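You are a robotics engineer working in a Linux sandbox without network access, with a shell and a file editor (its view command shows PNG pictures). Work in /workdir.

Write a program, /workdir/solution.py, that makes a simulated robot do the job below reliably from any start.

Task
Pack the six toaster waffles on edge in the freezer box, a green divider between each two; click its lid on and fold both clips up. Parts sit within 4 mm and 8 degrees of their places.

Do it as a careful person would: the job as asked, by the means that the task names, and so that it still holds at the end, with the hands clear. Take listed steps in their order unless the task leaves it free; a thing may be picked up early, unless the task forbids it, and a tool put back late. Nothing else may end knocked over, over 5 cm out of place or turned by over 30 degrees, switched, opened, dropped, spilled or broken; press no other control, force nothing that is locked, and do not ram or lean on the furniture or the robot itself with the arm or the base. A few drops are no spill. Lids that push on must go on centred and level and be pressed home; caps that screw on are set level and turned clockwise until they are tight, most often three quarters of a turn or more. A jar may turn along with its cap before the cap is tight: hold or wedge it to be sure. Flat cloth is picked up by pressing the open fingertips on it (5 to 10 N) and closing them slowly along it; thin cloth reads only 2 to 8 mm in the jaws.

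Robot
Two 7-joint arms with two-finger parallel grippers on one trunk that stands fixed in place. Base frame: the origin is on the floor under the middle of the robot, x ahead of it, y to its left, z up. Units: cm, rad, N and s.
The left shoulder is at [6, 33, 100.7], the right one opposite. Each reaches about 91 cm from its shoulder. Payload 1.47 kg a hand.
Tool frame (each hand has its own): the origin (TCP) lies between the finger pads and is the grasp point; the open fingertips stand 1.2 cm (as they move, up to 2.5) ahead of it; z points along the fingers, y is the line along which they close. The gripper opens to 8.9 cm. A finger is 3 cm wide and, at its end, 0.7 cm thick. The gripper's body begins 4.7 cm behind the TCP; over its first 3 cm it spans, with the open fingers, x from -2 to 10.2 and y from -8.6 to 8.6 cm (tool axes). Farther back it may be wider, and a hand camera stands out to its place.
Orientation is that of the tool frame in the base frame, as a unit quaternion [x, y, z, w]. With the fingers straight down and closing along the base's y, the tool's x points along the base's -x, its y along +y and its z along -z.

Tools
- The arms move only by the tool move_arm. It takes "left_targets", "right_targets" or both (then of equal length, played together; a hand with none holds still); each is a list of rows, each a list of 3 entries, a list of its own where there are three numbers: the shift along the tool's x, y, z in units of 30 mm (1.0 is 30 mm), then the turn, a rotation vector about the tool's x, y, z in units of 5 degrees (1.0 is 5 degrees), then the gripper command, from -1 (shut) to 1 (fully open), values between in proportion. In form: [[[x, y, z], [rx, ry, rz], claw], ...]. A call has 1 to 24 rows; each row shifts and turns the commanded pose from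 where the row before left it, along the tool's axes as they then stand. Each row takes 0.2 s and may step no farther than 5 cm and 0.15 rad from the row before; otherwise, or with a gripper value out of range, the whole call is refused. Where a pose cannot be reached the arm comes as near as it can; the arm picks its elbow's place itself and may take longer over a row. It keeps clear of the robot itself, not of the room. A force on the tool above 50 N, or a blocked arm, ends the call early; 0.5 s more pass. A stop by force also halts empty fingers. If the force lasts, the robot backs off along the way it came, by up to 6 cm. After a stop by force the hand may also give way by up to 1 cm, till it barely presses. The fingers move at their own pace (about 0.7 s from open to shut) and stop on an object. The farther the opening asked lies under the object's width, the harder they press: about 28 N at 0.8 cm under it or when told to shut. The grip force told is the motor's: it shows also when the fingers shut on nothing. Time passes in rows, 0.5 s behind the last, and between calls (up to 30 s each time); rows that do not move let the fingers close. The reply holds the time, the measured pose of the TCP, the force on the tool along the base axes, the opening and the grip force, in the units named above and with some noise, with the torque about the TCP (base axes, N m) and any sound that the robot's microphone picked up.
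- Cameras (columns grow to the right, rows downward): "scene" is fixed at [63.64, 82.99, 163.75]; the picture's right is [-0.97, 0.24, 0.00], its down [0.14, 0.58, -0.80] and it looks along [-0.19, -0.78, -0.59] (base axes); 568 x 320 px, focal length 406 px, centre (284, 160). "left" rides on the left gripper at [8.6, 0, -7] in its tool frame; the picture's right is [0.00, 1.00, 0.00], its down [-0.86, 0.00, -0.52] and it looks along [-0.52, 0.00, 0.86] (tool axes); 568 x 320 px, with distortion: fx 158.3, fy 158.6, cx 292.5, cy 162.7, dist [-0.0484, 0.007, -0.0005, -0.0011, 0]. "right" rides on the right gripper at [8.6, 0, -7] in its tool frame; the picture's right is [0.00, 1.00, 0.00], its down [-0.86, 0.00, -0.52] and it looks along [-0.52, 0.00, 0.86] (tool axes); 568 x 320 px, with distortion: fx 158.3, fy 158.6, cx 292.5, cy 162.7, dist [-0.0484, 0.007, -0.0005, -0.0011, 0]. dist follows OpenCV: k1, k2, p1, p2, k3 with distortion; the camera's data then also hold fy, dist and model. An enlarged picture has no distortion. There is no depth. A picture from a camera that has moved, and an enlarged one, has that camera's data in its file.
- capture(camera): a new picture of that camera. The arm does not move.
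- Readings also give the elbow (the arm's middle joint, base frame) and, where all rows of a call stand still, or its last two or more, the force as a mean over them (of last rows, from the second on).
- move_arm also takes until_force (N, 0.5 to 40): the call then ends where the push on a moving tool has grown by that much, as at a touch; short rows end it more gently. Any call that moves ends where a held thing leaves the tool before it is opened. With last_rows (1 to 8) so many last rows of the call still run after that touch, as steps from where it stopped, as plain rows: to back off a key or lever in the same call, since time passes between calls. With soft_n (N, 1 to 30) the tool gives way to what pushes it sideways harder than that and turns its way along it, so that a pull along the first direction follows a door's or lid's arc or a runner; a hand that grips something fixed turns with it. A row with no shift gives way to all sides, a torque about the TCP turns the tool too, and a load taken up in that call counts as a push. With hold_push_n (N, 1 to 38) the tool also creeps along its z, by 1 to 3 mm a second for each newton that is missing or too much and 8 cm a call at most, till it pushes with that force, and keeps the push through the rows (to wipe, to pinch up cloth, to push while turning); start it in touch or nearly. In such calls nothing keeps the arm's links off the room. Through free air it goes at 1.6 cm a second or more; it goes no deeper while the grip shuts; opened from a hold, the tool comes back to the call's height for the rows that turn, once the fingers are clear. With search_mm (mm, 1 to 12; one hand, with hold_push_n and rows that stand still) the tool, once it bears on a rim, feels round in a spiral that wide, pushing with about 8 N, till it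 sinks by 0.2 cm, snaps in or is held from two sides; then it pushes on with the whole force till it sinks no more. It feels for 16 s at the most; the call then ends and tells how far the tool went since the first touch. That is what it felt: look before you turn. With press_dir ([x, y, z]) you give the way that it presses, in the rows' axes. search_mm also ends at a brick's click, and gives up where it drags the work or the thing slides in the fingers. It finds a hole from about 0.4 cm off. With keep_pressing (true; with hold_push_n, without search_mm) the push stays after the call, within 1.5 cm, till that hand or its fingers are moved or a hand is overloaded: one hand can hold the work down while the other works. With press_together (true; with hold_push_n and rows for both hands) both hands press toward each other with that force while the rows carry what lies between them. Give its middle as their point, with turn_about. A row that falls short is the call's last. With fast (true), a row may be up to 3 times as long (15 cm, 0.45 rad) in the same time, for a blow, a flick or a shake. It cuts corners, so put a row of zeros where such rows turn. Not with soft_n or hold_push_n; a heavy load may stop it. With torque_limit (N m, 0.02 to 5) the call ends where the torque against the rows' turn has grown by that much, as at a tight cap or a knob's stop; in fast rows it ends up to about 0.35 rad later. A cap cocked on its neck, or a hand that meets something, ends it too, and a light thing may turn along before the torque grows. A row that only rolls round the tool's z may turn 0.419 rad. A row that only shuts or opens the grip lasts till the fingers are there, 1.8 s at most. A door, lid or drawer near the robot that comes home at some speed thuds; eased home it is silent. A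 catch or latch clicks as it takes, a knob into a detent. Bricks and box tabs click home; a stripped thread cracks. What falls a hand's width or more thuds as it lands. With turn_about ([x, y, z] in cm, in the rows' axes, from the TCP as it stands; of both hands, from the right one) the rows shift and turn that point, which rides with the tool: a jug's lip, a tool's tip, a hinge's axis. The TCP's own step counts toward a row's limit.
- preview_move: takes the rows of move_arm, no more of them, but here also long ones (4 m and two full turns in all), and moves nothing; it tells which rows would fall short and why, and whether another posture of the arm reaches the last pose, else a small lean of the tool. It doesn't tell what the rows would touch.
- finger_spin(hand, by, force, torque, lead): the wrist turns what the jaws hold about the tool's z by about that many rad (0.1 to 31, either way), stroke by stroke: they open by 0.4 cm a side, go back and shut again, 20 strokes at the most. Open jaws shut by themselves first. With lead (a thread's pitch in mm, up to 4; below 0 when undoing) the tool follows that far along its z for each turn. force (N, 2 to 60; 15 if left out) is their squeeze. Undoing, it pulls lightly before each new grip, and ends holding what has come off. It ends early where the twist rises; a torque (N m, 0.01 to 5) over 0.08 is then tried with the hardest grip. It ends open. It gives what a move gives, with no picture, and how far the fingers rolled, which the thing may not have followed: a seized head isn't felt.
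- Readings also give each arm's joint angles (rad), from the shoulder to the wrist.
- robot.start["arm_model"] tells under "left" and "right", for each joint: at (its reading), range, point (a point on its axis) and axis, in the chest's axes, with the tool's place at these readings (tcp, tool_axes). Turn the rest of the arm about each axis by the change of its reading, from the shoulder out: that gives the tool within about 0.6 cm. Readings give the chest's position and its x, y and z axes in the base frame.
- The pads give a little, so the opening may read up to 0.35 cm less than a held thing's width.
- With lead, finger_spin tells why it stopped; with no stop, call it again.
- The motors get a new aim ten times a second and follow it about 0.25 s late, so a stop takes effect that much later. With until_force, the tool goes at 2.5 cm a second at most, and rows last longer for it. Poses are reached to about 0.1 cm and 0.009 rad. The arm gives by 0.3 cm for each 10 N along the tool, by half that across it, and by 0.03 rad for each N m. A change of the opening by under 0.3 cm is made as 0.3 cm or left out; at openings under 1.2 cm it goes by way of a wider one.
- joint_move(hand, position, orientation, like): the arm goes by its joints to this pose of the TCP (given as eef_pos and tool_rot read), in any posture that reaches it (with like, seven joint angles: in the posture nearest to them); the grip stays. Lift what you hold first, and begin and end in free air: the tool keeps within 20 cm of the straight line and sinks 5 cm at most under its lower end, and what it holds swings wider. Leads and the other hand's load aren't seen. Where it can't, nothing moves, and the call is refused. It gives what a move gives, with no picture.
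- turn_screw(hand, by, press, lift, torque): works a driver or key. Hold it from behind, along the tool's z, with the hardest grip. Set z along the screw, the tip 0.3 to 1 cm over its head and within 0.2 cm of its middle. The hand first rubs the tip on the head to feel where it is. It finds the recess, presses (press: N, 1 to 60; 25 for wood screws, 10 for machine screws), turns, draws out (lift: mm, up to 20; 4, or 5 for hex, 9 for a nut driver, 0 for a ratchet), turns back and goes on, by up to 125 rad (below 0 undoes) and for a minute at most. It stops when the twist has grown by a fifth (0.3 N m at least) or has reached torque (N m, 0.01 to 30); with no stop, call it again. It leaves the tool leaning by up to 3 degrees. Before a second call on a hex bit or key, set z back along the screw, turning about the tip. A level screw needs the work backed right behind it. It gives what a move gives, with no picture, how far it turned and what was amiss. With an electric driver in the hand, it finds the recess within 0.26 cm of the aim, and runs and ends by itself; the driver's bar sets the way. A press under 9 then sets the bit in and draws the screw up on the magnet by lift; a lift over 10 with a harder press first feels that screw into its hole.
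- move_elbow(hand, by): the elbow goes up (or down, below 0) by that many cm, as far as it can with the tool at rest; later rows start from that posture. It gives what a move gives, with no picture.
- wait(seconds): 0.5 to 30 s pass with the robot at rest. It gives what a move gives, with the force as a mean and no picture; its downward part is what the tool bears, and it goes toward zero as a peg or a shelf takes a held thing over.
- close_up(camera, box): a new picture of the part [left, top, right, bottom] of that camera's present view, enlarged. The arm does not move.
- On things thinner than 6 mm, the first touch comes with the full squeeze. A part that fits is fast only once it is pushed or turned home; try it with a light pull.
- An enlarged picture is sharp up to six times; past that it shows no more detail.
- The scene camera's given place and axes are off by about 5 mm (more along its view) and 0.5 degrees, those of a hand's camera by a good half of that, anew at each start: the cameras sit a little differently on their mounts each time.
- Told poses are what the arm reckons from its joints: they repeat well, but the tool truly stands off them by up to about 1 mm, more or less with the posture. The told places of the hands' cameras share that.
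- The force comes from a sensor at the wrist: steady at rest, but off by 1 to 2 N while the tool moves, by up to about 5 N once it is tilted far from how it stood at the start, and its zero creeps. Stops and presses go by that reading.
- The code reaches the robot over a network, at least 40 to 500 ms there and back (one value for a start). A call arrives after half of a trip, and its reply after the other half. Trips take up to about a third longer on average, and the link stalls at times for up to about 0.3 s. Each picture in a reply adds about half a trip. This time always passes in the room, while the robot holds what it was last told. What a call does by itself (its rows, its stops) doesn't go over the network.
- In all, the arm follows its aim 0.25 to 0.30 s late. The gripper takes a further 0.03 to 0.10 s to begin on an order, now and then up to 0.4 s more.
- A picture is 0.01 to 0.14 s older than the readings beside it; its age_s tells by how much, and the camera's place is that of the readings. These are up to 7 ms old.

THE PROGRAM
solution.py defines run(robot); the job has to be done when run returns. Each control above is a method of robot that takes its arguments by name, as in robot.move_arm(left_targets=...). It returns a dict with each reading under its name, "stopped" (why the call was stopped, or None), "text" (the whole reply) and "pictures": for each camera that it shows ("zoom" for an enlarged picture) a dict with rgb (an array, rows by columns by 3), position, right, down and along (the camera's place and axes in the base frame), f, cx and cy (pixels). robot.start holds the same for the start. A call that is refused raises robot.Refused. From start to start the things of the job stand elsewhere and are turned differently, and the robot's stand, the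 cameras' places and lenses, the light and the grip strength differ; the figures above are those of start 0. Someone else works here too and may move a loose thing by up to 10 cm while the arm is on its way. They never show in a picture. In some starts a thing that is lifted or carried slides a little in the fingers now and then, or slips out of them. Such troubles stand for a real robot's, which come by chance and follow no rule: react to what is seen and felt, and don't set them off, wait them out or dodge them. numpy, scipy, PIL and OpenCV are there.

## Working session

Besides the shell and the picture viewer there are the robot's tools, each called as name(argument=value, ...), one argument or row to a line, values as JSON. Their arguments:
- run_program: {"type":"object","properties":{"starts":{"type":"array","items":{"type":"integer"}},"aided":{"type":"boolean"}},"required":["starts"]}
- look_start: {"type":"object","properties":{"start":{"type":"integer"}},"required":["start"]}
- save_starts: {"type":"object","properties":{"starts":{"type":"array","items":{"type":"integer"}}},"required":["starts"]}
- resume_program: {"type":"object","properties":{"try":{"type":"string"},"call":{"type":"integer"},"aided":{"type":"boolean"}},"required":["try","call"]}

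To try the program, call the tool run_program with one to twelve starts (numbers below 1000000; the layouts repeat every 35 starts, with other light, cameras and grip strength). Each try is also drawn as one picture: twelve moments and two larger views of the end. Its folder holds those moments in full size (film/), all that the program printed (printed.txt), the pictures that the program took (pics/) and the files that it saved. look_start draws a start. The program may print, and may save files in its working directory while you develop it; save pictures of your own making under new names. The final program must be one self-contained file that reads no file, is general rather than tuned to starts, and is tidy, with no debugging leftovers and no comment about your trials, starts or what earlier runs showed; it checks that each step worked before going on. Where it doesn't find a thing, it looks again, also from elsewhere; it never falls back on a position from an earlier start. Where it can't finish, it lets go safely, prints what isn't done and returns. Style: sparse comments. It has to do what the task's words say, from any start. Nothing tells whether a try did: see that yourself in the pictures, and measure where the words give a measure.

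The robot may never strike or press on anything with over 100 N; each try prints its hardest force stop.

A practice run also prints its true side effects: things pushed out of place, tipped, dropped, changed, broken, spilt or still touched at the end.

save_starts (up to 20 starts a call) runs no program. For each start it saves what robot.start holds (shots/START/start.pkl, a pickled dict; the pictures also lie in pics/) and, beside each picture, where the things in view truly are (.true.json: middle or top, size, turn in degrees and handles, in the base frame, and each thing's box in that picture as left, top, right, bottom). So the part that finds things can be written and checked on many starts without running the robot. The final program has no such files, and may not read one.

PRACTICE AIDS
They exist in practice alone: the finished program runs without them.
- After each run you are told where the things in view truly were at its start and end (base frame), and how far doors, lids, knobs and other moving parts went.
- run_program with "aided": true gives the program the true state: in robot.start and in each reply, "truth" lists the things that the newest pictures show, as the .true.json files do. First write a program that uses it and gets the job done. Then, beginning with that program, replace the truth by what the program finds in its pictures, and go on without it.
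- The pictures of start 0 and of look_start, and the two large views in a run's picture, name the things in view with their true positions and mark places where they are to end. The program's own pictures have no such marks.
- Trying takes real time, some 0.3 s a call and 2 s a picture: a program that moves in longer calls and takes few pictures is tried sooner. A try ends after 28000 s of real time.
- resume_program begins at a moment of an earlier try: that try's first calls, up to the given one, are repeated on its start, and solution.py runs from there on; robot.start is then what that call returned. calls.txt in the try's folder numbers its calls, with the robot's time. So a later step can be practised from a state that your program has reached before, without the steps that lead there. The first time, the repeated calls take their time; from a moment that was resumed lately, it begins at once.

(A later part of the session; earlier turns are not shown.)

View /workdir/v/a.png

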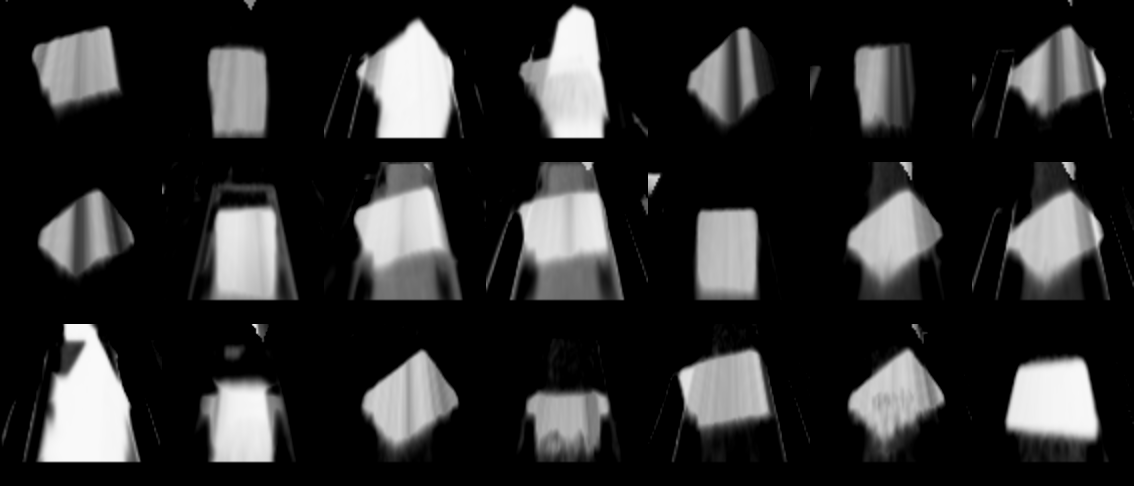

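```bash
cd /workdir && wc -l src/*.py && cat src/10_head.py src/20_view.py
```

```text
  131 src/10_head.py
   62 src/20_view.py
  191 src/30_edges.py
   49 src/40_mount.py
  159 src/50_arm.py
  480 src/60_job.py
 1072 total
"""Pack six waffles and five dividers in the freezer box, click its lid on and shut both clips."""
import itertools
from collections import namedtuple
from contextlib import suppress

import cv2
import numpy as np
from scipy.ndimage import gaussian_filter1d
from scipy.optimize import least_squares, linear_sum_assignment
from scipy.spatial.transform import Rotation

# Sizes in cm. A thing's x runs across the box or rack, its y along it.
COUNTER = 91.1
BOX_X, BOX_Y, BOX_H, WALL, FLOOR, PITCH, ENTRY = 5.5, 9.6, 6.6, 0.3, 0.4, 3.1, 8.0
HINGE_X, HINGE_H, CLIP_LEN, CLIP_Y, SHUT_WIDTH = 6.25, 4.8, 2.65, 2.4, 13.2
WEDGED = 3.6
LID_H, LID_SEAT, HANDLE_H, HANDLE_X, HANDLE_Y = 5.0, 6.25, 2.1, 0.8, 3.5
ARM_LENGTH, WRIST_BACK, WRIST_SIDE = 64.88, 24.68, 7.6
CAMERA_AT, CAMERA_AXIS = np.array([8.6, 0, -7.0]), np.array([-0.52, 0, 0.855])
EASY_POSTURE = [0, -0.5, 0, 1.8, 0, 1.8, 0]
FULL_OPEN, FINGER_HALF = 8.9, 1.5
UP = np.array([0, 0, 1.0])
rad = np.radians

# Weights on a picture's tones under which a thing stands out from its ground by about 1.
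BLUE, GREY, GREEN, GOLD, DARK = (1.1, 0, 0, 0), (5, 0, 0, 0), (0, 1.15, 0, 0), (0, 0, 4.5, 0.15), (0, 0, 0, -1)

Part = namedtuple("Part", "name count x y z corner tone tint spacing stand clear jaw squeeze release")
DIVIDER = Part("divider", count=5, x=5.1, y=0.15, z=3.7, corner=0.6, tone=GREEN, tint=0.6, spacing=3.6,
               stand=4.3, clear=9.2, jaw=1.8, squeeze=0.0, release=1.5)
WAFFLE = Part("waffle", count=6, x=4.95, y=0.85, z=4.95, corner=4.95, tone=GOLD, tint=1.75, spacing=3.7,
              stand=5.75, clear=12.2, jaw=2.7, squeeze=1.63, release=2.05)

# How freely a fit may shift and turn a thing.
LYING = np.array([1, 1, 0, 0, 0, 0.2])
HANGING = np.array([1, 1, 0.4, 0.03, 0.03, 0.2])
# A narrow first pass centres the model on a thin part before its ends are sought.
PART_PASSES = (0.3, 0.9, 0.45, 0.22)

NUDGES = ((0, 0), (0, 0.2), (0, -0.2), (-0.25, 0), (0.25, 0), (0, 0.4), (0, -0.4))
# A fingertip's way up a clip: its distance from the box's middle and the share of its rise.
FOLD = ((9.2, 0), (8.4, 0), (8.4, 0), (8.3, 0.16), (8.1, 0.32), (7.8, 0.48), (7.4, 0.66), (7.05, 0.85), (6.87, 1))


class Setback(Exception):
    """A step went wrong and may be tried again."""


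class Slip(Setback):
    """The held thing has slipped out of the fingers."""


class Stuck(Exception):
    """The job cannot go on."""


def turn(vector):
    return Rotation.from_rotvec(vector).as_matrix()


def turn_vector(matrix):
    return Rotation.from_matrix(matrix).as_rotvec()


def wrap(angle, period=2 * np.pi):
    return (angle + period / 2) % period - period / 2


def bearing(vector):
    return np.arctan2(vector[1], vector[0])


class Pose:
    def __init__(self, p=(0, 0, 0), r=None):
        self.p = np.array(p, float)
        self.r = np.eye(3) if r is None else r

    def __call__(self, points):
        return np.asarray(points, float) @ self.r.T + self.p

    def __mul__(self, other):
        return Pose(self(other.p), self.r @ other.r)

    def __add__(self, shift):
        return Pose(self.p + shift, self.r)

    def inverse(self):
        return Pose(-self.p @ self.r, self.r.T)

    def at_height(self, z):
        return Pose([self.p[0], self.p[1], z], self.r)

    def facing(self, heading):
        """The same symmetric thing, with its x as near to the heading as can be."""
        return self if np.cos(self.yaw - heading) >= 0 else self * HALF_TURN

    @property
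    def yaw(self):
        return bearing(self.r[:, 0])


HALF_TURN = Pose(r=turn(np.pi * UP))


def level(p, yaw):
    return Pose(p, turn(yaw * UP))


def apart(one, other):
    return np.hypot(*(one.p - other.p)[:2])


def agree(one, other, distance=0.6):
    return apart(one, other) < distance and abs(wrap(one.yaw - other.yaw, np.pi)) < distance / 9


def offsets(part, spacing):
    return [spacing * (k - (part.count - 1) / 2) for k in range(part.count)]


def hand_frame(heading, lean=0.0, roll=0.0):
    """Fingers down, camera toward the heading; lean swings the tips that way, roll to its left."""
    return turn(heading * UP) @ turn([np.pi + roll, 0, 0]) @ turn([0, lean, 0])


def hand_heading(r):
    return np.arctan2(r[1, 0] + r[0, 1], r[0, 0] - r[1, 1])


def tips_ahead(opening):
    return np.interp(opening, [0, 2, 4, 6, 7, FULL_OPEN], [2.47, 2.42, 2.27, 1.97, 1.75, 1.2])


def block(xs, ys, zs):
    return np.array(list(itertools.product(xs, ys, zs)), float)


BOX_BULK = block((-BOX_X, BOX_X), (-BOX_Y, BOX_Y), (0, 9))
BOX_SIGHT = block((-10, 10), (-10.5, 10.5), (4, 7))
LID_BULK = block((-BOX_X - 0.3, BOX_X + 0.3), (-BOX_Y - 0.3, BOX_Y + 0.3), (0, LID_H))


def hand_shape(opening):
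    """Convex pieces that cover the gripper as its own camera sees it, in the tool frame."""
    y, z = opening / 2, tips_ahead(opening)
    finger = np.vstack([block((-1.6, 1.6), (y - 0.05, y + 0.95), [z + 0.12]),
                        block((-1.6, 1.6), (y - 0.05, y + 1.55), (z - 0.7, z - 5))])
    links = np.vstack([block((-1.6, 1.8), (y, y + 2.6), [z - 3.6]), block((-2, 2.1), (0.4 * y, 5.4 + 0.7 * y), [-5.2])])
    return [finger, finger * [1, -1, 1], links, links * [1, -1, 1], block((-2, 3.1), (-9, 9), (-5, -8))]


class View:
    """A picture and its camera, corrected by the camera's error on its mount."""

    def __init__(self, picture, mount=None, hidden=()):
        self.picture, self.rgb = picture, np.ascontiguousarray(picture["rgb"], np.uint8)
        self.focal = np.array([picture["f"], picture.get("fy", picture["f"])])
        self.centre = np.array([picture["cx"], picture["cy"]]) - 0.5
        self.dist = np.array(picture.get("dist", np.zeros(5)), float)
        axes = np.column_stack([picture["right"], picture["down"], picture["along"]])
        self.told = Pose(picture["position"], Rotation.from_matrix(axes).as_matrix())
        self.pose = self.told * (mount or Pose())
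        red, green, blue = cv2.split(np.log(cv2.GaussianBlur(self.rgb.astype(np.float32), (0, 0), 0.7) + 8))
        gold = 2 * green - red - blue - 2.5 * np.maximum(green - red + 0.08, 0)
        lead = green - np.maximum(red, blue) + 0.08
        self.tones = np.dstack([blue - red, np.tanh(np.maximum(5 * lead, 0.8 * lead)), np.maximum(gold, 0), red])
        self.hide(hidden)

    def hide(self, shapes):
        mask = np.zeros(self.rgb.shape[:2], np.uint8)
        for points in shapes:
            pixels = self.project(np.linspace(points[:, None], points[None], 5)).reshape(-1, 2)
            cv2.fillConvexPoly(mask, cv2.convexHull(np.clip(pixels, -9999, 9999).astype(np.int32)), 1)
        self.tones[mask > 0] = np.nan

    def project(self, points):
        c = (np.asarray(points, float) - self.pose.p) @ self.pose.r
        flat = c[..., :2] / np.maximum(c[..., 2:], 1e-2)
        k1, k2, p1, p2, k3 = self.dist
        rr = np.minimum((flat * flat).sum(-1, keepdims=True), 8)
        gain = 1 + rr * (k1 + rr * (k2 + rr * k3)) + 2 * np.clip(flat @ [[p2], [p1]], -0.1, 0.1)
        return (flat * gain + rr * [p2, p1]) * self.focal + self.centre

    def sample(self, points, image=None):
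        """The picture's tones at a grid of points; nan where they cannot be seen."""
        pixels = np.clip(self.project(points), -9, 9999).astype(np.float32)
        return cv2.remap(self.tones if image is None else image, pixels, None, cv2.INTER_LINEAR,
                         borderValue=[np.nan] * 4)


def grid(centre, cells, cell, z):
    steps = np.arange(-cells, cells + 1) * cell
    return np.stack(np.broadcast_arrays(centre[0] + steps, centre[1] + steps[:, None], z), -1)
```

```bash
cd /workdir && cat src/30_edges.py src/40_mount.py src/50_arm.py
```

```text
def edge(start, end, out, tone, depth=1.0, spacing=0.5):
    """Rows of: point, outward direction, direction along, tone weights, depth of the thing behind it."""
    along = np.subtract(end, start)
    count = max(2, round(np.linalg.norm(along) / spacing) + 1)
    rest = [*out, *along / np.linalg.norm(along), *tone, depth]
    return np.array([[*point, *rest] for point in np.linspace(start, end, count)])


def mirrored(rows, axis):
    flip = np.ones(rows.shape[1])
    flip[axis:9:3] = -1
    return np.vstack([rows, rows * flip])


def rectangle(x, y, z, tone, depth=1.0):
    return np.vstack([mirrored(edge((x, 0.4 - y, z), (x, y - 0.4, z), (1, 0, 0), tone, depth, 0.8), 0),
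                      mirrored(edge((0.4 - x, y, z), (x - 0.4, y, z), (0, 1, 0), tone, depth, 0.6), 1)])


def beyond(eye, rows):
    return ((eye - rows[:, :3]) * rows[:, 3:6]).sum(1)


def open_fingers(eye):
    return mirrored(np.vstack([edge((-1.5, 4.53, -2.0), (-1.5, 4.53, 0.7), (0, -1, 0), DARK, spacing=0.3),
                               edge((-1.0, 4.55, 1.15), (1.0, 4.55, 1.15), (0, -1, 0), DARK, spacing=0.3),
                               edge((1.35, 4.82, 1.15), (1.35, 5.07, 1.15), (1, 0, 0), DARK, spacing=0.08),
                               edge((1.35, 5.29, 0.1), (1.35, 5.29, 0.8), (0, 1, 0), DARK, spacing=0.15),
                               edge((1.0, 5.77, -2.0), (1.0, 5.77, -0.5), (0, 1, 0), DARK, spacing=0.2)]), 1)


def clip_edges(eye):
    end, top = HINGE_X + CLIP_LEN, HINGE_H + 0.15
    clip = np.vstack([edge((end, 0.3 - CLIP_Y, top + 0.5), (end, CLIP_Y - 0.3, top + 0.5), (1, 0, 0), BLUE),
                      mirrored(edge((HINGE_X, CLIP_Y, top), (end - 0.4, CLIP_Y, top), (0, 1, 0), BLUE, spacing=0.3), 1)])
    clips = mirrored(clip, 0)
    clips[beyond(eye, clips) > 0, 2] = top - 0.3
    return clips


def box_edges(eye):
    rim = rectangle(BOX_X, BOX_Y, BOX_H, GREY, WALL / 2)
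    rim[beyond(eye, rim) > 0, 2] = 0
    return np.vstack([rim, clip_edges(eye)])


def full_box_edges(eye):
    """Seen from the side, the waffles hide the rim but not the dividers' tops."""
    z = FLOOR + 2 * DIVIDER.z
    tops = [edge((-4.8, y + DIVIDER.y, z), (4.8, y + DIVIDER.y, z), (0, 1, 0), GREEN, DIVIDER.y, 1.2)
            for y in offsets(DIVIDER, PITCH)]
    return np.vstack([mirrored(np.vstack(tops), 1), clip_edges(eye)])


def lid_edges(eye):
    top = rectangle(BOX_X - 0.06, BOX_Y - 0.08, LID_H, BLUE)
    # Seen along a side, the blue rim below merges with the top.
    slant = beyond(eye, top) / (eye[2] - LID_H)
    return top[(slant < -0.07) | (slant > 0.06)]


def part_edges(part):
    def edges(eye):
        rows, middle = [], np.array([part.x, 0, part.z]) - [part.corner, 0, part.corner]
        if part is DIVIDER:
            rows.append(edge((-4.85, part.y, part.z), (4.85, part.y, part.z), (0, 1, 0), part.tone, part.y))
        else:
            arc = [(4.7 * np.sin(a), part.y, 4.7 * np.cos(a)) for a in rad(np.linspace(-60, 60, 20))]
            rows += [edge(a, b, (0, 1, 0), part.tone, part.y) for a, b in zip(arc[::2], arc[1::2])]
        for side in (-1, 1):
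            centre = middle * [side, 0, 1 if side * eye[0] < part.x else -1]
            sight = eye - centre
            angle = np.arctan2(sight[0], sight[2]) + side * np.arccos(min(1, part.corner / np.hypot(*sight[::2])))
            out = np.array([np.sin(angle), 0, np.cos(angle)])
            tip = centre + part.corner * out
            # The end away from the camera is the crisper one, and counts for more.
            spacing = part.y / (15 if side * eye[0] < -3 else 5)
            rows.append(edge(tip, tip + [0, 0.4 * part.y, 0], out, part.tone, spacing=spacing))
        return mirrored(np.vstack(rows), 1)

    return edges


def turned_edges(model, r):
    def edges(eye):
        rows = model(eye @ r)
        return np.hstack([rows[:, :9] @ np.kron(np.eye(3), r.T), rows[:, 9:]])

    return edges


def row_edges(part):
    def edges(eye):
        rows = part_edges(part)(eye)[::2]
        return np.vstack([rows + y * np.eye(rows.shape[1])[1] for y in offsets(part, part.spacing)])

    return edges


def matches(views, model, guess, reach, swing, cell):
    """Level poses near the guess at which the model's edges show, with a score up to 1, the best first."""
    rows = model(guess.inverse()(views[0].pose.p) if len(views) == 1 and reach < 5 else 40 * UP)
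    gap = max(0.2, 1.4 * cell)
    probes = np.stack([rows[:, :3] - rows[:, 3:6] * np.minimum(gap, rows[:, 13:]), rows[:, :3] + rows[:, 3:6] * gap], 1)
    size = np.linalg.norm(probes[..., :2], axis=-1).max()
    cells, margin = int(reach / cell), int(size / cell) + 2
    tones, groups, counts = np.unique(np.float32(rows[:, 9:13]), axis=0, return_inverse=True, return_counts=True)
    keys = list(zip(np.rint(rows[:, 2] / (2 * cell)) * 2 * cell, groups.ravel()))
    images = [cv2.GaussianBlur(view.tones, (5, 5), 0.3 * cell * view.focal[0] / np.linalg.norm(view.pose.p - guess.p))
              for view in views]
    planes = {}
    for z, group in set(keys):
        points = grid(guess.p, cells + margin, cell, guess.p[2] + z)
        layers = [view.sample(points, image) @ tones[group] for view, image in zip(views, images)]
        planes[z, group] = np.float32(np.ma.masked_invalid(layers).mean(0).filled(np.nan))
    width = 2 * cells + 1
    yaws, scores = guess.yaw + np.linspace(-swing, swing, 2 * int(np.ceil(swing * size / (1.6 * cell))) + 1), []
    for yaw in yaws:
        total, in_sight = np.zeros((2, len(tones), width, width), np.float32)
        for key, pair in zip(keys, np.rint(level((0, 0, 0), yaw)(probes) / cell).astype(int) + margin):
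            contrast = np.subtract(*[planes[key][y:y + width, x:x + width] for x, y, _ in pair])
            seen = np.isfinite(contrast)
            total[key[1]] += np.where(seen, np.clip(contrast, -0.5, 1), 0)
            in_sight[key[1]] += seen
        means = np.maximum(total, 0) / np.maximum(in_sight, (0.55 if len(views) == 1 else 0.9) * counts[:, None, None])
        scores.append(means.prod(0) ** (1 / len(tones)))
    places = grid(guess.p, cells, cell, guess.p[2]).reshape(-1, 3)
    yaws, scores = yaws[np.argmax(scores, 0).ravel()], np.max(scores, 0).ravel()
    while True:
        best = scores.argmax()
        pose = level(places[best], yaws[best])
        yield pose, float(scores[best])
        scores[(abs(pose.inverse()(places)) < [9, 2.4, 1]).all(1)] = 0


def search(views, model, guess, reach, swing=np.pi / 2, cell=0.4):
    return next(matches(views, model, guess, reach, swing, cell))


def trace(view, rows, pose, width):
    """Which rows have an edge in the picture within the width, and where, in the thing's frame."""
    steps = np.linspace(-1.3 * width, 1.3 * width, 53)
    across = rows[:, None, :3] + steps[:, None] * rows[:, None, 3:6]
    tones = np.mean([view.sample(pose(across + side * rows[:, None, 6:9])) for side in (-0.05, 0, 0.05)], 0)
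    profile = np.einsum("nsk,nk->ns", tones, rows[:, 9:13])
    fall = -np.nan_to_num(gaussian_filter1d(profile, 2, axis=1, order=1, truncate=2.5))
    peak = (fall * np.exp(-0.5 * (steps / width) ** 2))[:, 6:-6].argmax(1) + 6
    index = np.arange(len(rows))
    before, at, after = (fall[index, peak + k] for k in (-1, 0, 1))
    fine = np.clip((after - before) / np.maximum(2 * (2 * at - before - after), 1e-9), -1, 1)
    found = (profile[index, peak - 6] - profile[index, peak + 6] > 0.22) & (at >= np.maximum(before, after))
    return found, rows[:, :3] + (steps[peak] + fine * (steps[1] - steps[0]))[:, None] * rows[:, 3:6]


def edge_misses(rows, eye, rays):
    normals = np.cross(rays, rows[:, 6:9])
    return ((rows[:, :3] - eye) * normals).sum(1) / np.linalg.norm(normals, axis=1)


def fit(view, model, pose, play, widths=(0.45, 0.22)):
    """Move the pose, about as freely as play allows per axis, onto the picture's edges.

    Returns it with the share of the edges in sight that agree with it.
    """
    def moved(x):
        return pose * Pose(x[:3] * play[:3], turn(x[3:] * play[3:]))

    def misses(x):
        back = moved(x).inverse()
        return np.concatenate([edge_misses(rows[found], back(view.pose.p), rays @ back.r.T)] + 16 * [0.01 * x])

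    x = np.zeros(6)
    for width in widths:
        rows = model(moved(x).inverse()(view.pose.p))
        found, points = trace(view, rows, moved(x), width)
        rays = moved(x)(points[found]) - view.pose.p
        x = least_squares(misses, x, loss="cauchy", f_scale=width / 4).x
    in_sight = np.isfinite(view.sample(moved(x)(rows[None, :, :3]))[0, :, 0]).sum()
    return moved(x), (abs(misses(x)[:found.sum()]) < 0.11).sum() / max(in_sight, 0.3 * len(rows))


def pinpoint(view, model, guess, least, widths=(0.45, 0.22)):
    """The exact pose of a thing that stands near the guess, or None if it is not there."""
    for _ in range(3):
        pose, score = search([view], model, guess, 1.6, 0.14, 0.15)
        if agree(pose, guess, 1) and score > least:
            return fit(view, model, pose, LYING, widths)[0]
        guess = pose
    return None


def counter_matches(views):
    """Rays of two views each that meet in one speck of the counter."""
    centre = np.mean([view.pose([0, 0, 28]) for view in views], 0)
    sift, cells, cell = cv2.SIFT_create(2500, contrastThreshold=0.012, enable_precise_upscale=True), 280, 0.1
    spots = []
    for view in views:
        grey = view.sample(grid(centre, cells, cell, COUNTER), cv2.cvtColor(view.rgb, cv2.COLOR_RGB2GRAY))
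        keys, codes = sift.detectAndCompute(grey, None)
        places = np.array([[*((np.array(key.pt) - cells) * cell + centre[:2]), COUNTER] for key in keys])
        if len(keys) > 10:
            spots.append((view, places, codes))
    pairs = []
    for (one, places, codes), (two, others, other_codes) in itertools.combinations(spots, 2):
        matches = cv2.BFMatcher(cv2.NORM_L2, True).match(codes, other_codes)
        a, b = places[[m.queryIdx for m in matches]], others[[m.trainIdx for m in matches]]
        near = np.flatnonzero((np.linalg.norm(a - b, axis=1) < 1.8) & [m.distance < 260 for m in matches])
        near = near[::len(near) // 150 + 1]
        pairs.append([(view.told, view.pose.inverse()(points[near])) for view, points in ((one, a), (two, b))])
    return pairs


def mount_error(views, tools):
    """How the camera sits on the hand: the counter has to lie still, the open fingers where they belong."""
    pairs = counter_matches(views)
    fingers, rays = [], []
    for view, tool in zip(views, tools):
        seen = fit(view, open_fingers, tool, (0.5, 0.5, 0.5, 0, 0, 0), (0.9, 0.5, 0.3))[0]
        rows = open_fingers(None)
        found, points = trace(view, rows, seen, 0.25)
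        fingers.append(rows[found])
        rays.append((seen(points[found]) - view.pose.p) @ view.pose.r)
    fingers, rays, camera = np.vstack(fingers), np.vstack(rays), tools[0].inverse() * views[0].told

    def landing(eye, directions):
        directions = directions @ eye.r.T
        return eye.p[:2] + directions[:, :2] * (COUNTER - eye.p[2]) / directions[:, 2:]

    def misses(x):
        mount = Pose(x[:3], turn(x[3:] / 50))
        eye = camera * mount
        gaps = [np.subtract(*[landing(told * mount, part) for told, part in pair]).ravel() for pair in pairs]
        return np.concatenate(gaps + 12 * [edge_misses(fingers, eye.p, rays @ eye.r.T)] + 50 * [0.04 * x])

    x = np.zeros(6)
    for scale in (0.3, 0.1, 0.05):
        x = least_squares(misses, x, loss="cauchy", f_scale=scale).x
    return Pose(x[:3], turn(x[3:] / 50))


class Arm:
    def __init__(self, robot, side, readings):
        self.robot, self.side, self.readings = robot, side, readings
        model = robot.start["arm_model"][side]
        self.shoulder = np.add(readings["chest position"], model["point"][0])
        self.wrist_sign = -np.sign(np.dot(model["axis"][6], model["tool_axes"][2]))
        self.aim, self.jaw = self.pose, FULL_OPEN
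        self.lens = View(robot.start["pictures"][side])
        self.lens.pose = self.pose.inverse() * self.lens.pose
        self.mount = None
        self.load = []

    def read(self, name):
        return np.array(self.readings[f"{self.side}_{name}"], float)

    @property
    def pose(self):
        return Pose(self.read("eef_pos"), Rotation.from_quat(self.read("tool_rot")).as_matrix())

    def toward(self, pose):
        return bearing(pose.p - self.shoulder)

    def twist(self, pose):
        return abs(wrap(hand_heading(pose.r) - self.toward(pose)))

    def slack(self, *poses):
        """How much farther the arm could stretch at the worst of these poses."""
        spans = []
        for pose in poses:
            wrist = (pose([0, 0, -WRIST_BACK]) - self.shoulder) @ pose.r
            spans.append(np.hypot(wrist[2], np.hypot(*wrist[:2]) - WRIST_SIDE))
        return ARM_LENGTH - max(spans)

    def within(self, pose):
        """The pose, drawn toward the shoulder till the arm can reach it."""
        for _ in range(200):
            if self.slack(pose) > 0.6:
                break
            pose = pose + (self.shoulder - pose.p) * [0.004, 0.004, 0]
        return pose

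    def between(self, start, goal, step):
        """Poses from start to goal, turning the way that the wrist joint has room for."""
        swing = wrap(hand_heading(goal.r) - hand_heading(start.r))
        if abs(swing) > 0.5:
            wrist = (self.wrist_sign * self.read("joint angles")[6]
                     + wrap(hand_heading(start.r) - hand_heading(self.aim.r))
                     - wrap(self.toward(goal) - self.toward(self.aim)))
            swing = wrap(wrist + swing) - wrist
        rest = turn_vector((turn(swing * UP) @ start.r).T @ goal.r)
        turning = (abs(swing) + np.linalg.norm(rest)) / min(0.138 + step / 500, step / 8)
        count = int(max(np.linalg.norm(goal.p - start.p) / step, turning)) + 1
        return [Pose(start.p + t * (goal.p - start.p), turn(t * swing * UP) @ start.r @ turn(t * rest))
                for t in np.arange(1, count + 1) / count]

    def through(self, goals, step):
        return [pose for start, goal in zip([self.aim, *goals], goals) for pose in self.between(start, goal, step)]

    def rows(self, poses):
        claw = float(np.clip(2 * self.jaw / FULL_OPEN - 1, -1, 1))
        steps = [a.inverse() * b for a, b in zip([self.aim] + poses, poses)]
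        return [[(s.p / 3).tolist(), (turn_vector(s.r) / rad(5)).tolist(), claw] for s in steps]

    def move(self, *goals, jaw=None, step=4.0, pressing=False, **options):
        """Go through the goals. Returns whether a touch, felt with until_force, ended the move."""
        if jaw is not None:
            self.jaw = jaw
        poses = self.through([self.within(pose) for pose in self.through(goals, step)], 4.9)
        for k in range(0, len(poses), 24):
            stopped = drive({self: poses[k:k + 24]}, **options)
            if stopped and "as much as was asked" in stopped:
                return True
            if stopped:
                raise (Slip if "left the tool" in stopped else Setback)(stopped)
            miss = self.aim.inverse() * self.pose
            if pressing:
                continue
            if np.linalg.norm(miss.p) > 0.5 or np.linalg.norm(turn_vector(miss.r)) > 0.04:
                self.aim = self.pose
                raise Setback(f"the {self.side} arm fell short")
            self.aim *= Pose(0.3 * miss.p, turn(0.3 * turn_vector(miss.r)))
        return False

    def travel(self, goal, height=COUNTER + 16.5, jaw=None):
        """Up to the height, across and down to the goal."""
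        self.move(*[pose.at_height(height) for pose in (self.aim, goal) if pose.p[2] < height], goal, jaw=jaw)

    def is_wound_up(self):
        """Whether the elbow has swung aside or the upper arm has rolled over."""
        elbow = level(self.shoulder, self.toward(self.pose)).inverse()(self.read("elbow"))
        return abs(elbow[1]) > 10 or abs(self.read("joint angles")[2]) > 1.3

    def park(self):
        pose = Pose(self.shoulder + [27, 12 * np.sign(self.shoulder[1]), 20], hand_frame(0))
        with suppress(Setback):
            self.travel(pose, COUNTER + 18)
        if self.is_wound_up() and self.pose.p[2] > COUNTER + 17:
            self.readings.update(self.robot.joint_move(
                hand=self.side, position=pose.p.tolist(), like=EASY_POSTURE,
                orientation=Rotation.from_matrix(pose.r).as_quat().tolist()))
            self.aim = self.pose

    def grip(self, width):
        for _ in range(3):
            self.move(self.aim, jaw=width, pressing=True)
            if abs(self.read("opening") - width) < 0.3 or self.read("grip_force") > 2:
                break
        return float(self.read("opening"))

    def view(self, picture, hidden=()):
        return View(picture, self.mount, [*map(self.pose, hand_shape(self.read("opening"))), *hidden])

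    def look(self, points=None, hidden=()):
        """A new picture, enlarged round these points if some are given."""
        if points is None:
            return self.view(self.robot.capture(camera=self.side)["pictures"][self.side], hidden)
        pixels = self.lens.project(self.pose.inverse()(points))
        size = np.array(self.lens.rgb.shape[1::-1])
        low = np.clip(pixels.min(0), 0, size - 40)
        frame = [int(v) for v in (*low, *np.clip(pixels.max(0), low + 40, size))]
        return self.view(self.robot.close_up(camera=self.side, box=frame)["pictures"]["zoom"], hidden)

    def look_at(self, spot, distance=27.0, swing=0, lean=23, hidden=()):
        """Look down on the spot, leaning as much more as its distance needs."""
        for lean in range(lean, 66, 6):
            r = hand_frame(self.toward(spot) + rad(swing), rad(lean))
            pose = Pose(spot.at_height(COUNTER + 4).p - r @ (CAMERA_AT + distance * CAMERA_AXIS), r)
            if self.slack(pose) > 1:
                break
        self.travel(pose.at_height(max(pose.p[2], COUNTER + (23 if self.load else 18))))
        return self.look(hidden=[*hidden, *map(self.pose, self.load)])

    def survey(self, spot, hidden=()):
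        """Views from above the middle and both ends of a thing."""
        if not self.load:
            self.jaw = FULL_OPEN
        spot += turn(self.toward(spot) * UP) @ [-4, 0, 0]
        return [self.look_at(spot * Pose([0, y, 0]), 29, hidden=hidden) for y in (-8, 0, 8)]

    def calibrate(self, spot):
        views, tools = [], []
        spot = level(self.shoulder, self.toward(spot)) * Pose([min(apart(spot, Pose(self.shoulder)), 50), 0, 0])
        self.travel(self.aim, jaw=FULL_OPEN)
        for stance in ((24, 75, 25), (24, 0, 0), (34, 0, 46), (24, -75, 25)):
            views.append(self.look_at(spot, *stance))
            tools.append(self.pose)
        self.mount = mount_error([View(view.picture) for view in views], tools)


def drive(paths, **options):
    """One call that leads each of these arms through its poses. Returns why it was stopped, if it was."""
    first = next(iter(paths))
    reply = first.robot.move_arm(**{arm.side + "_targets": arm.rows(poses) for arm, poses in paths.items()}, **options)
    first.readings.update(reply, sounds=first.readings["sounds"] + str(reply.get("heard") or ""))
    for arm, poses in paths.items():
        arm.aim = arm.pose if reply["stopped"] else poses[-1]
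    return reply["stopped"]
```

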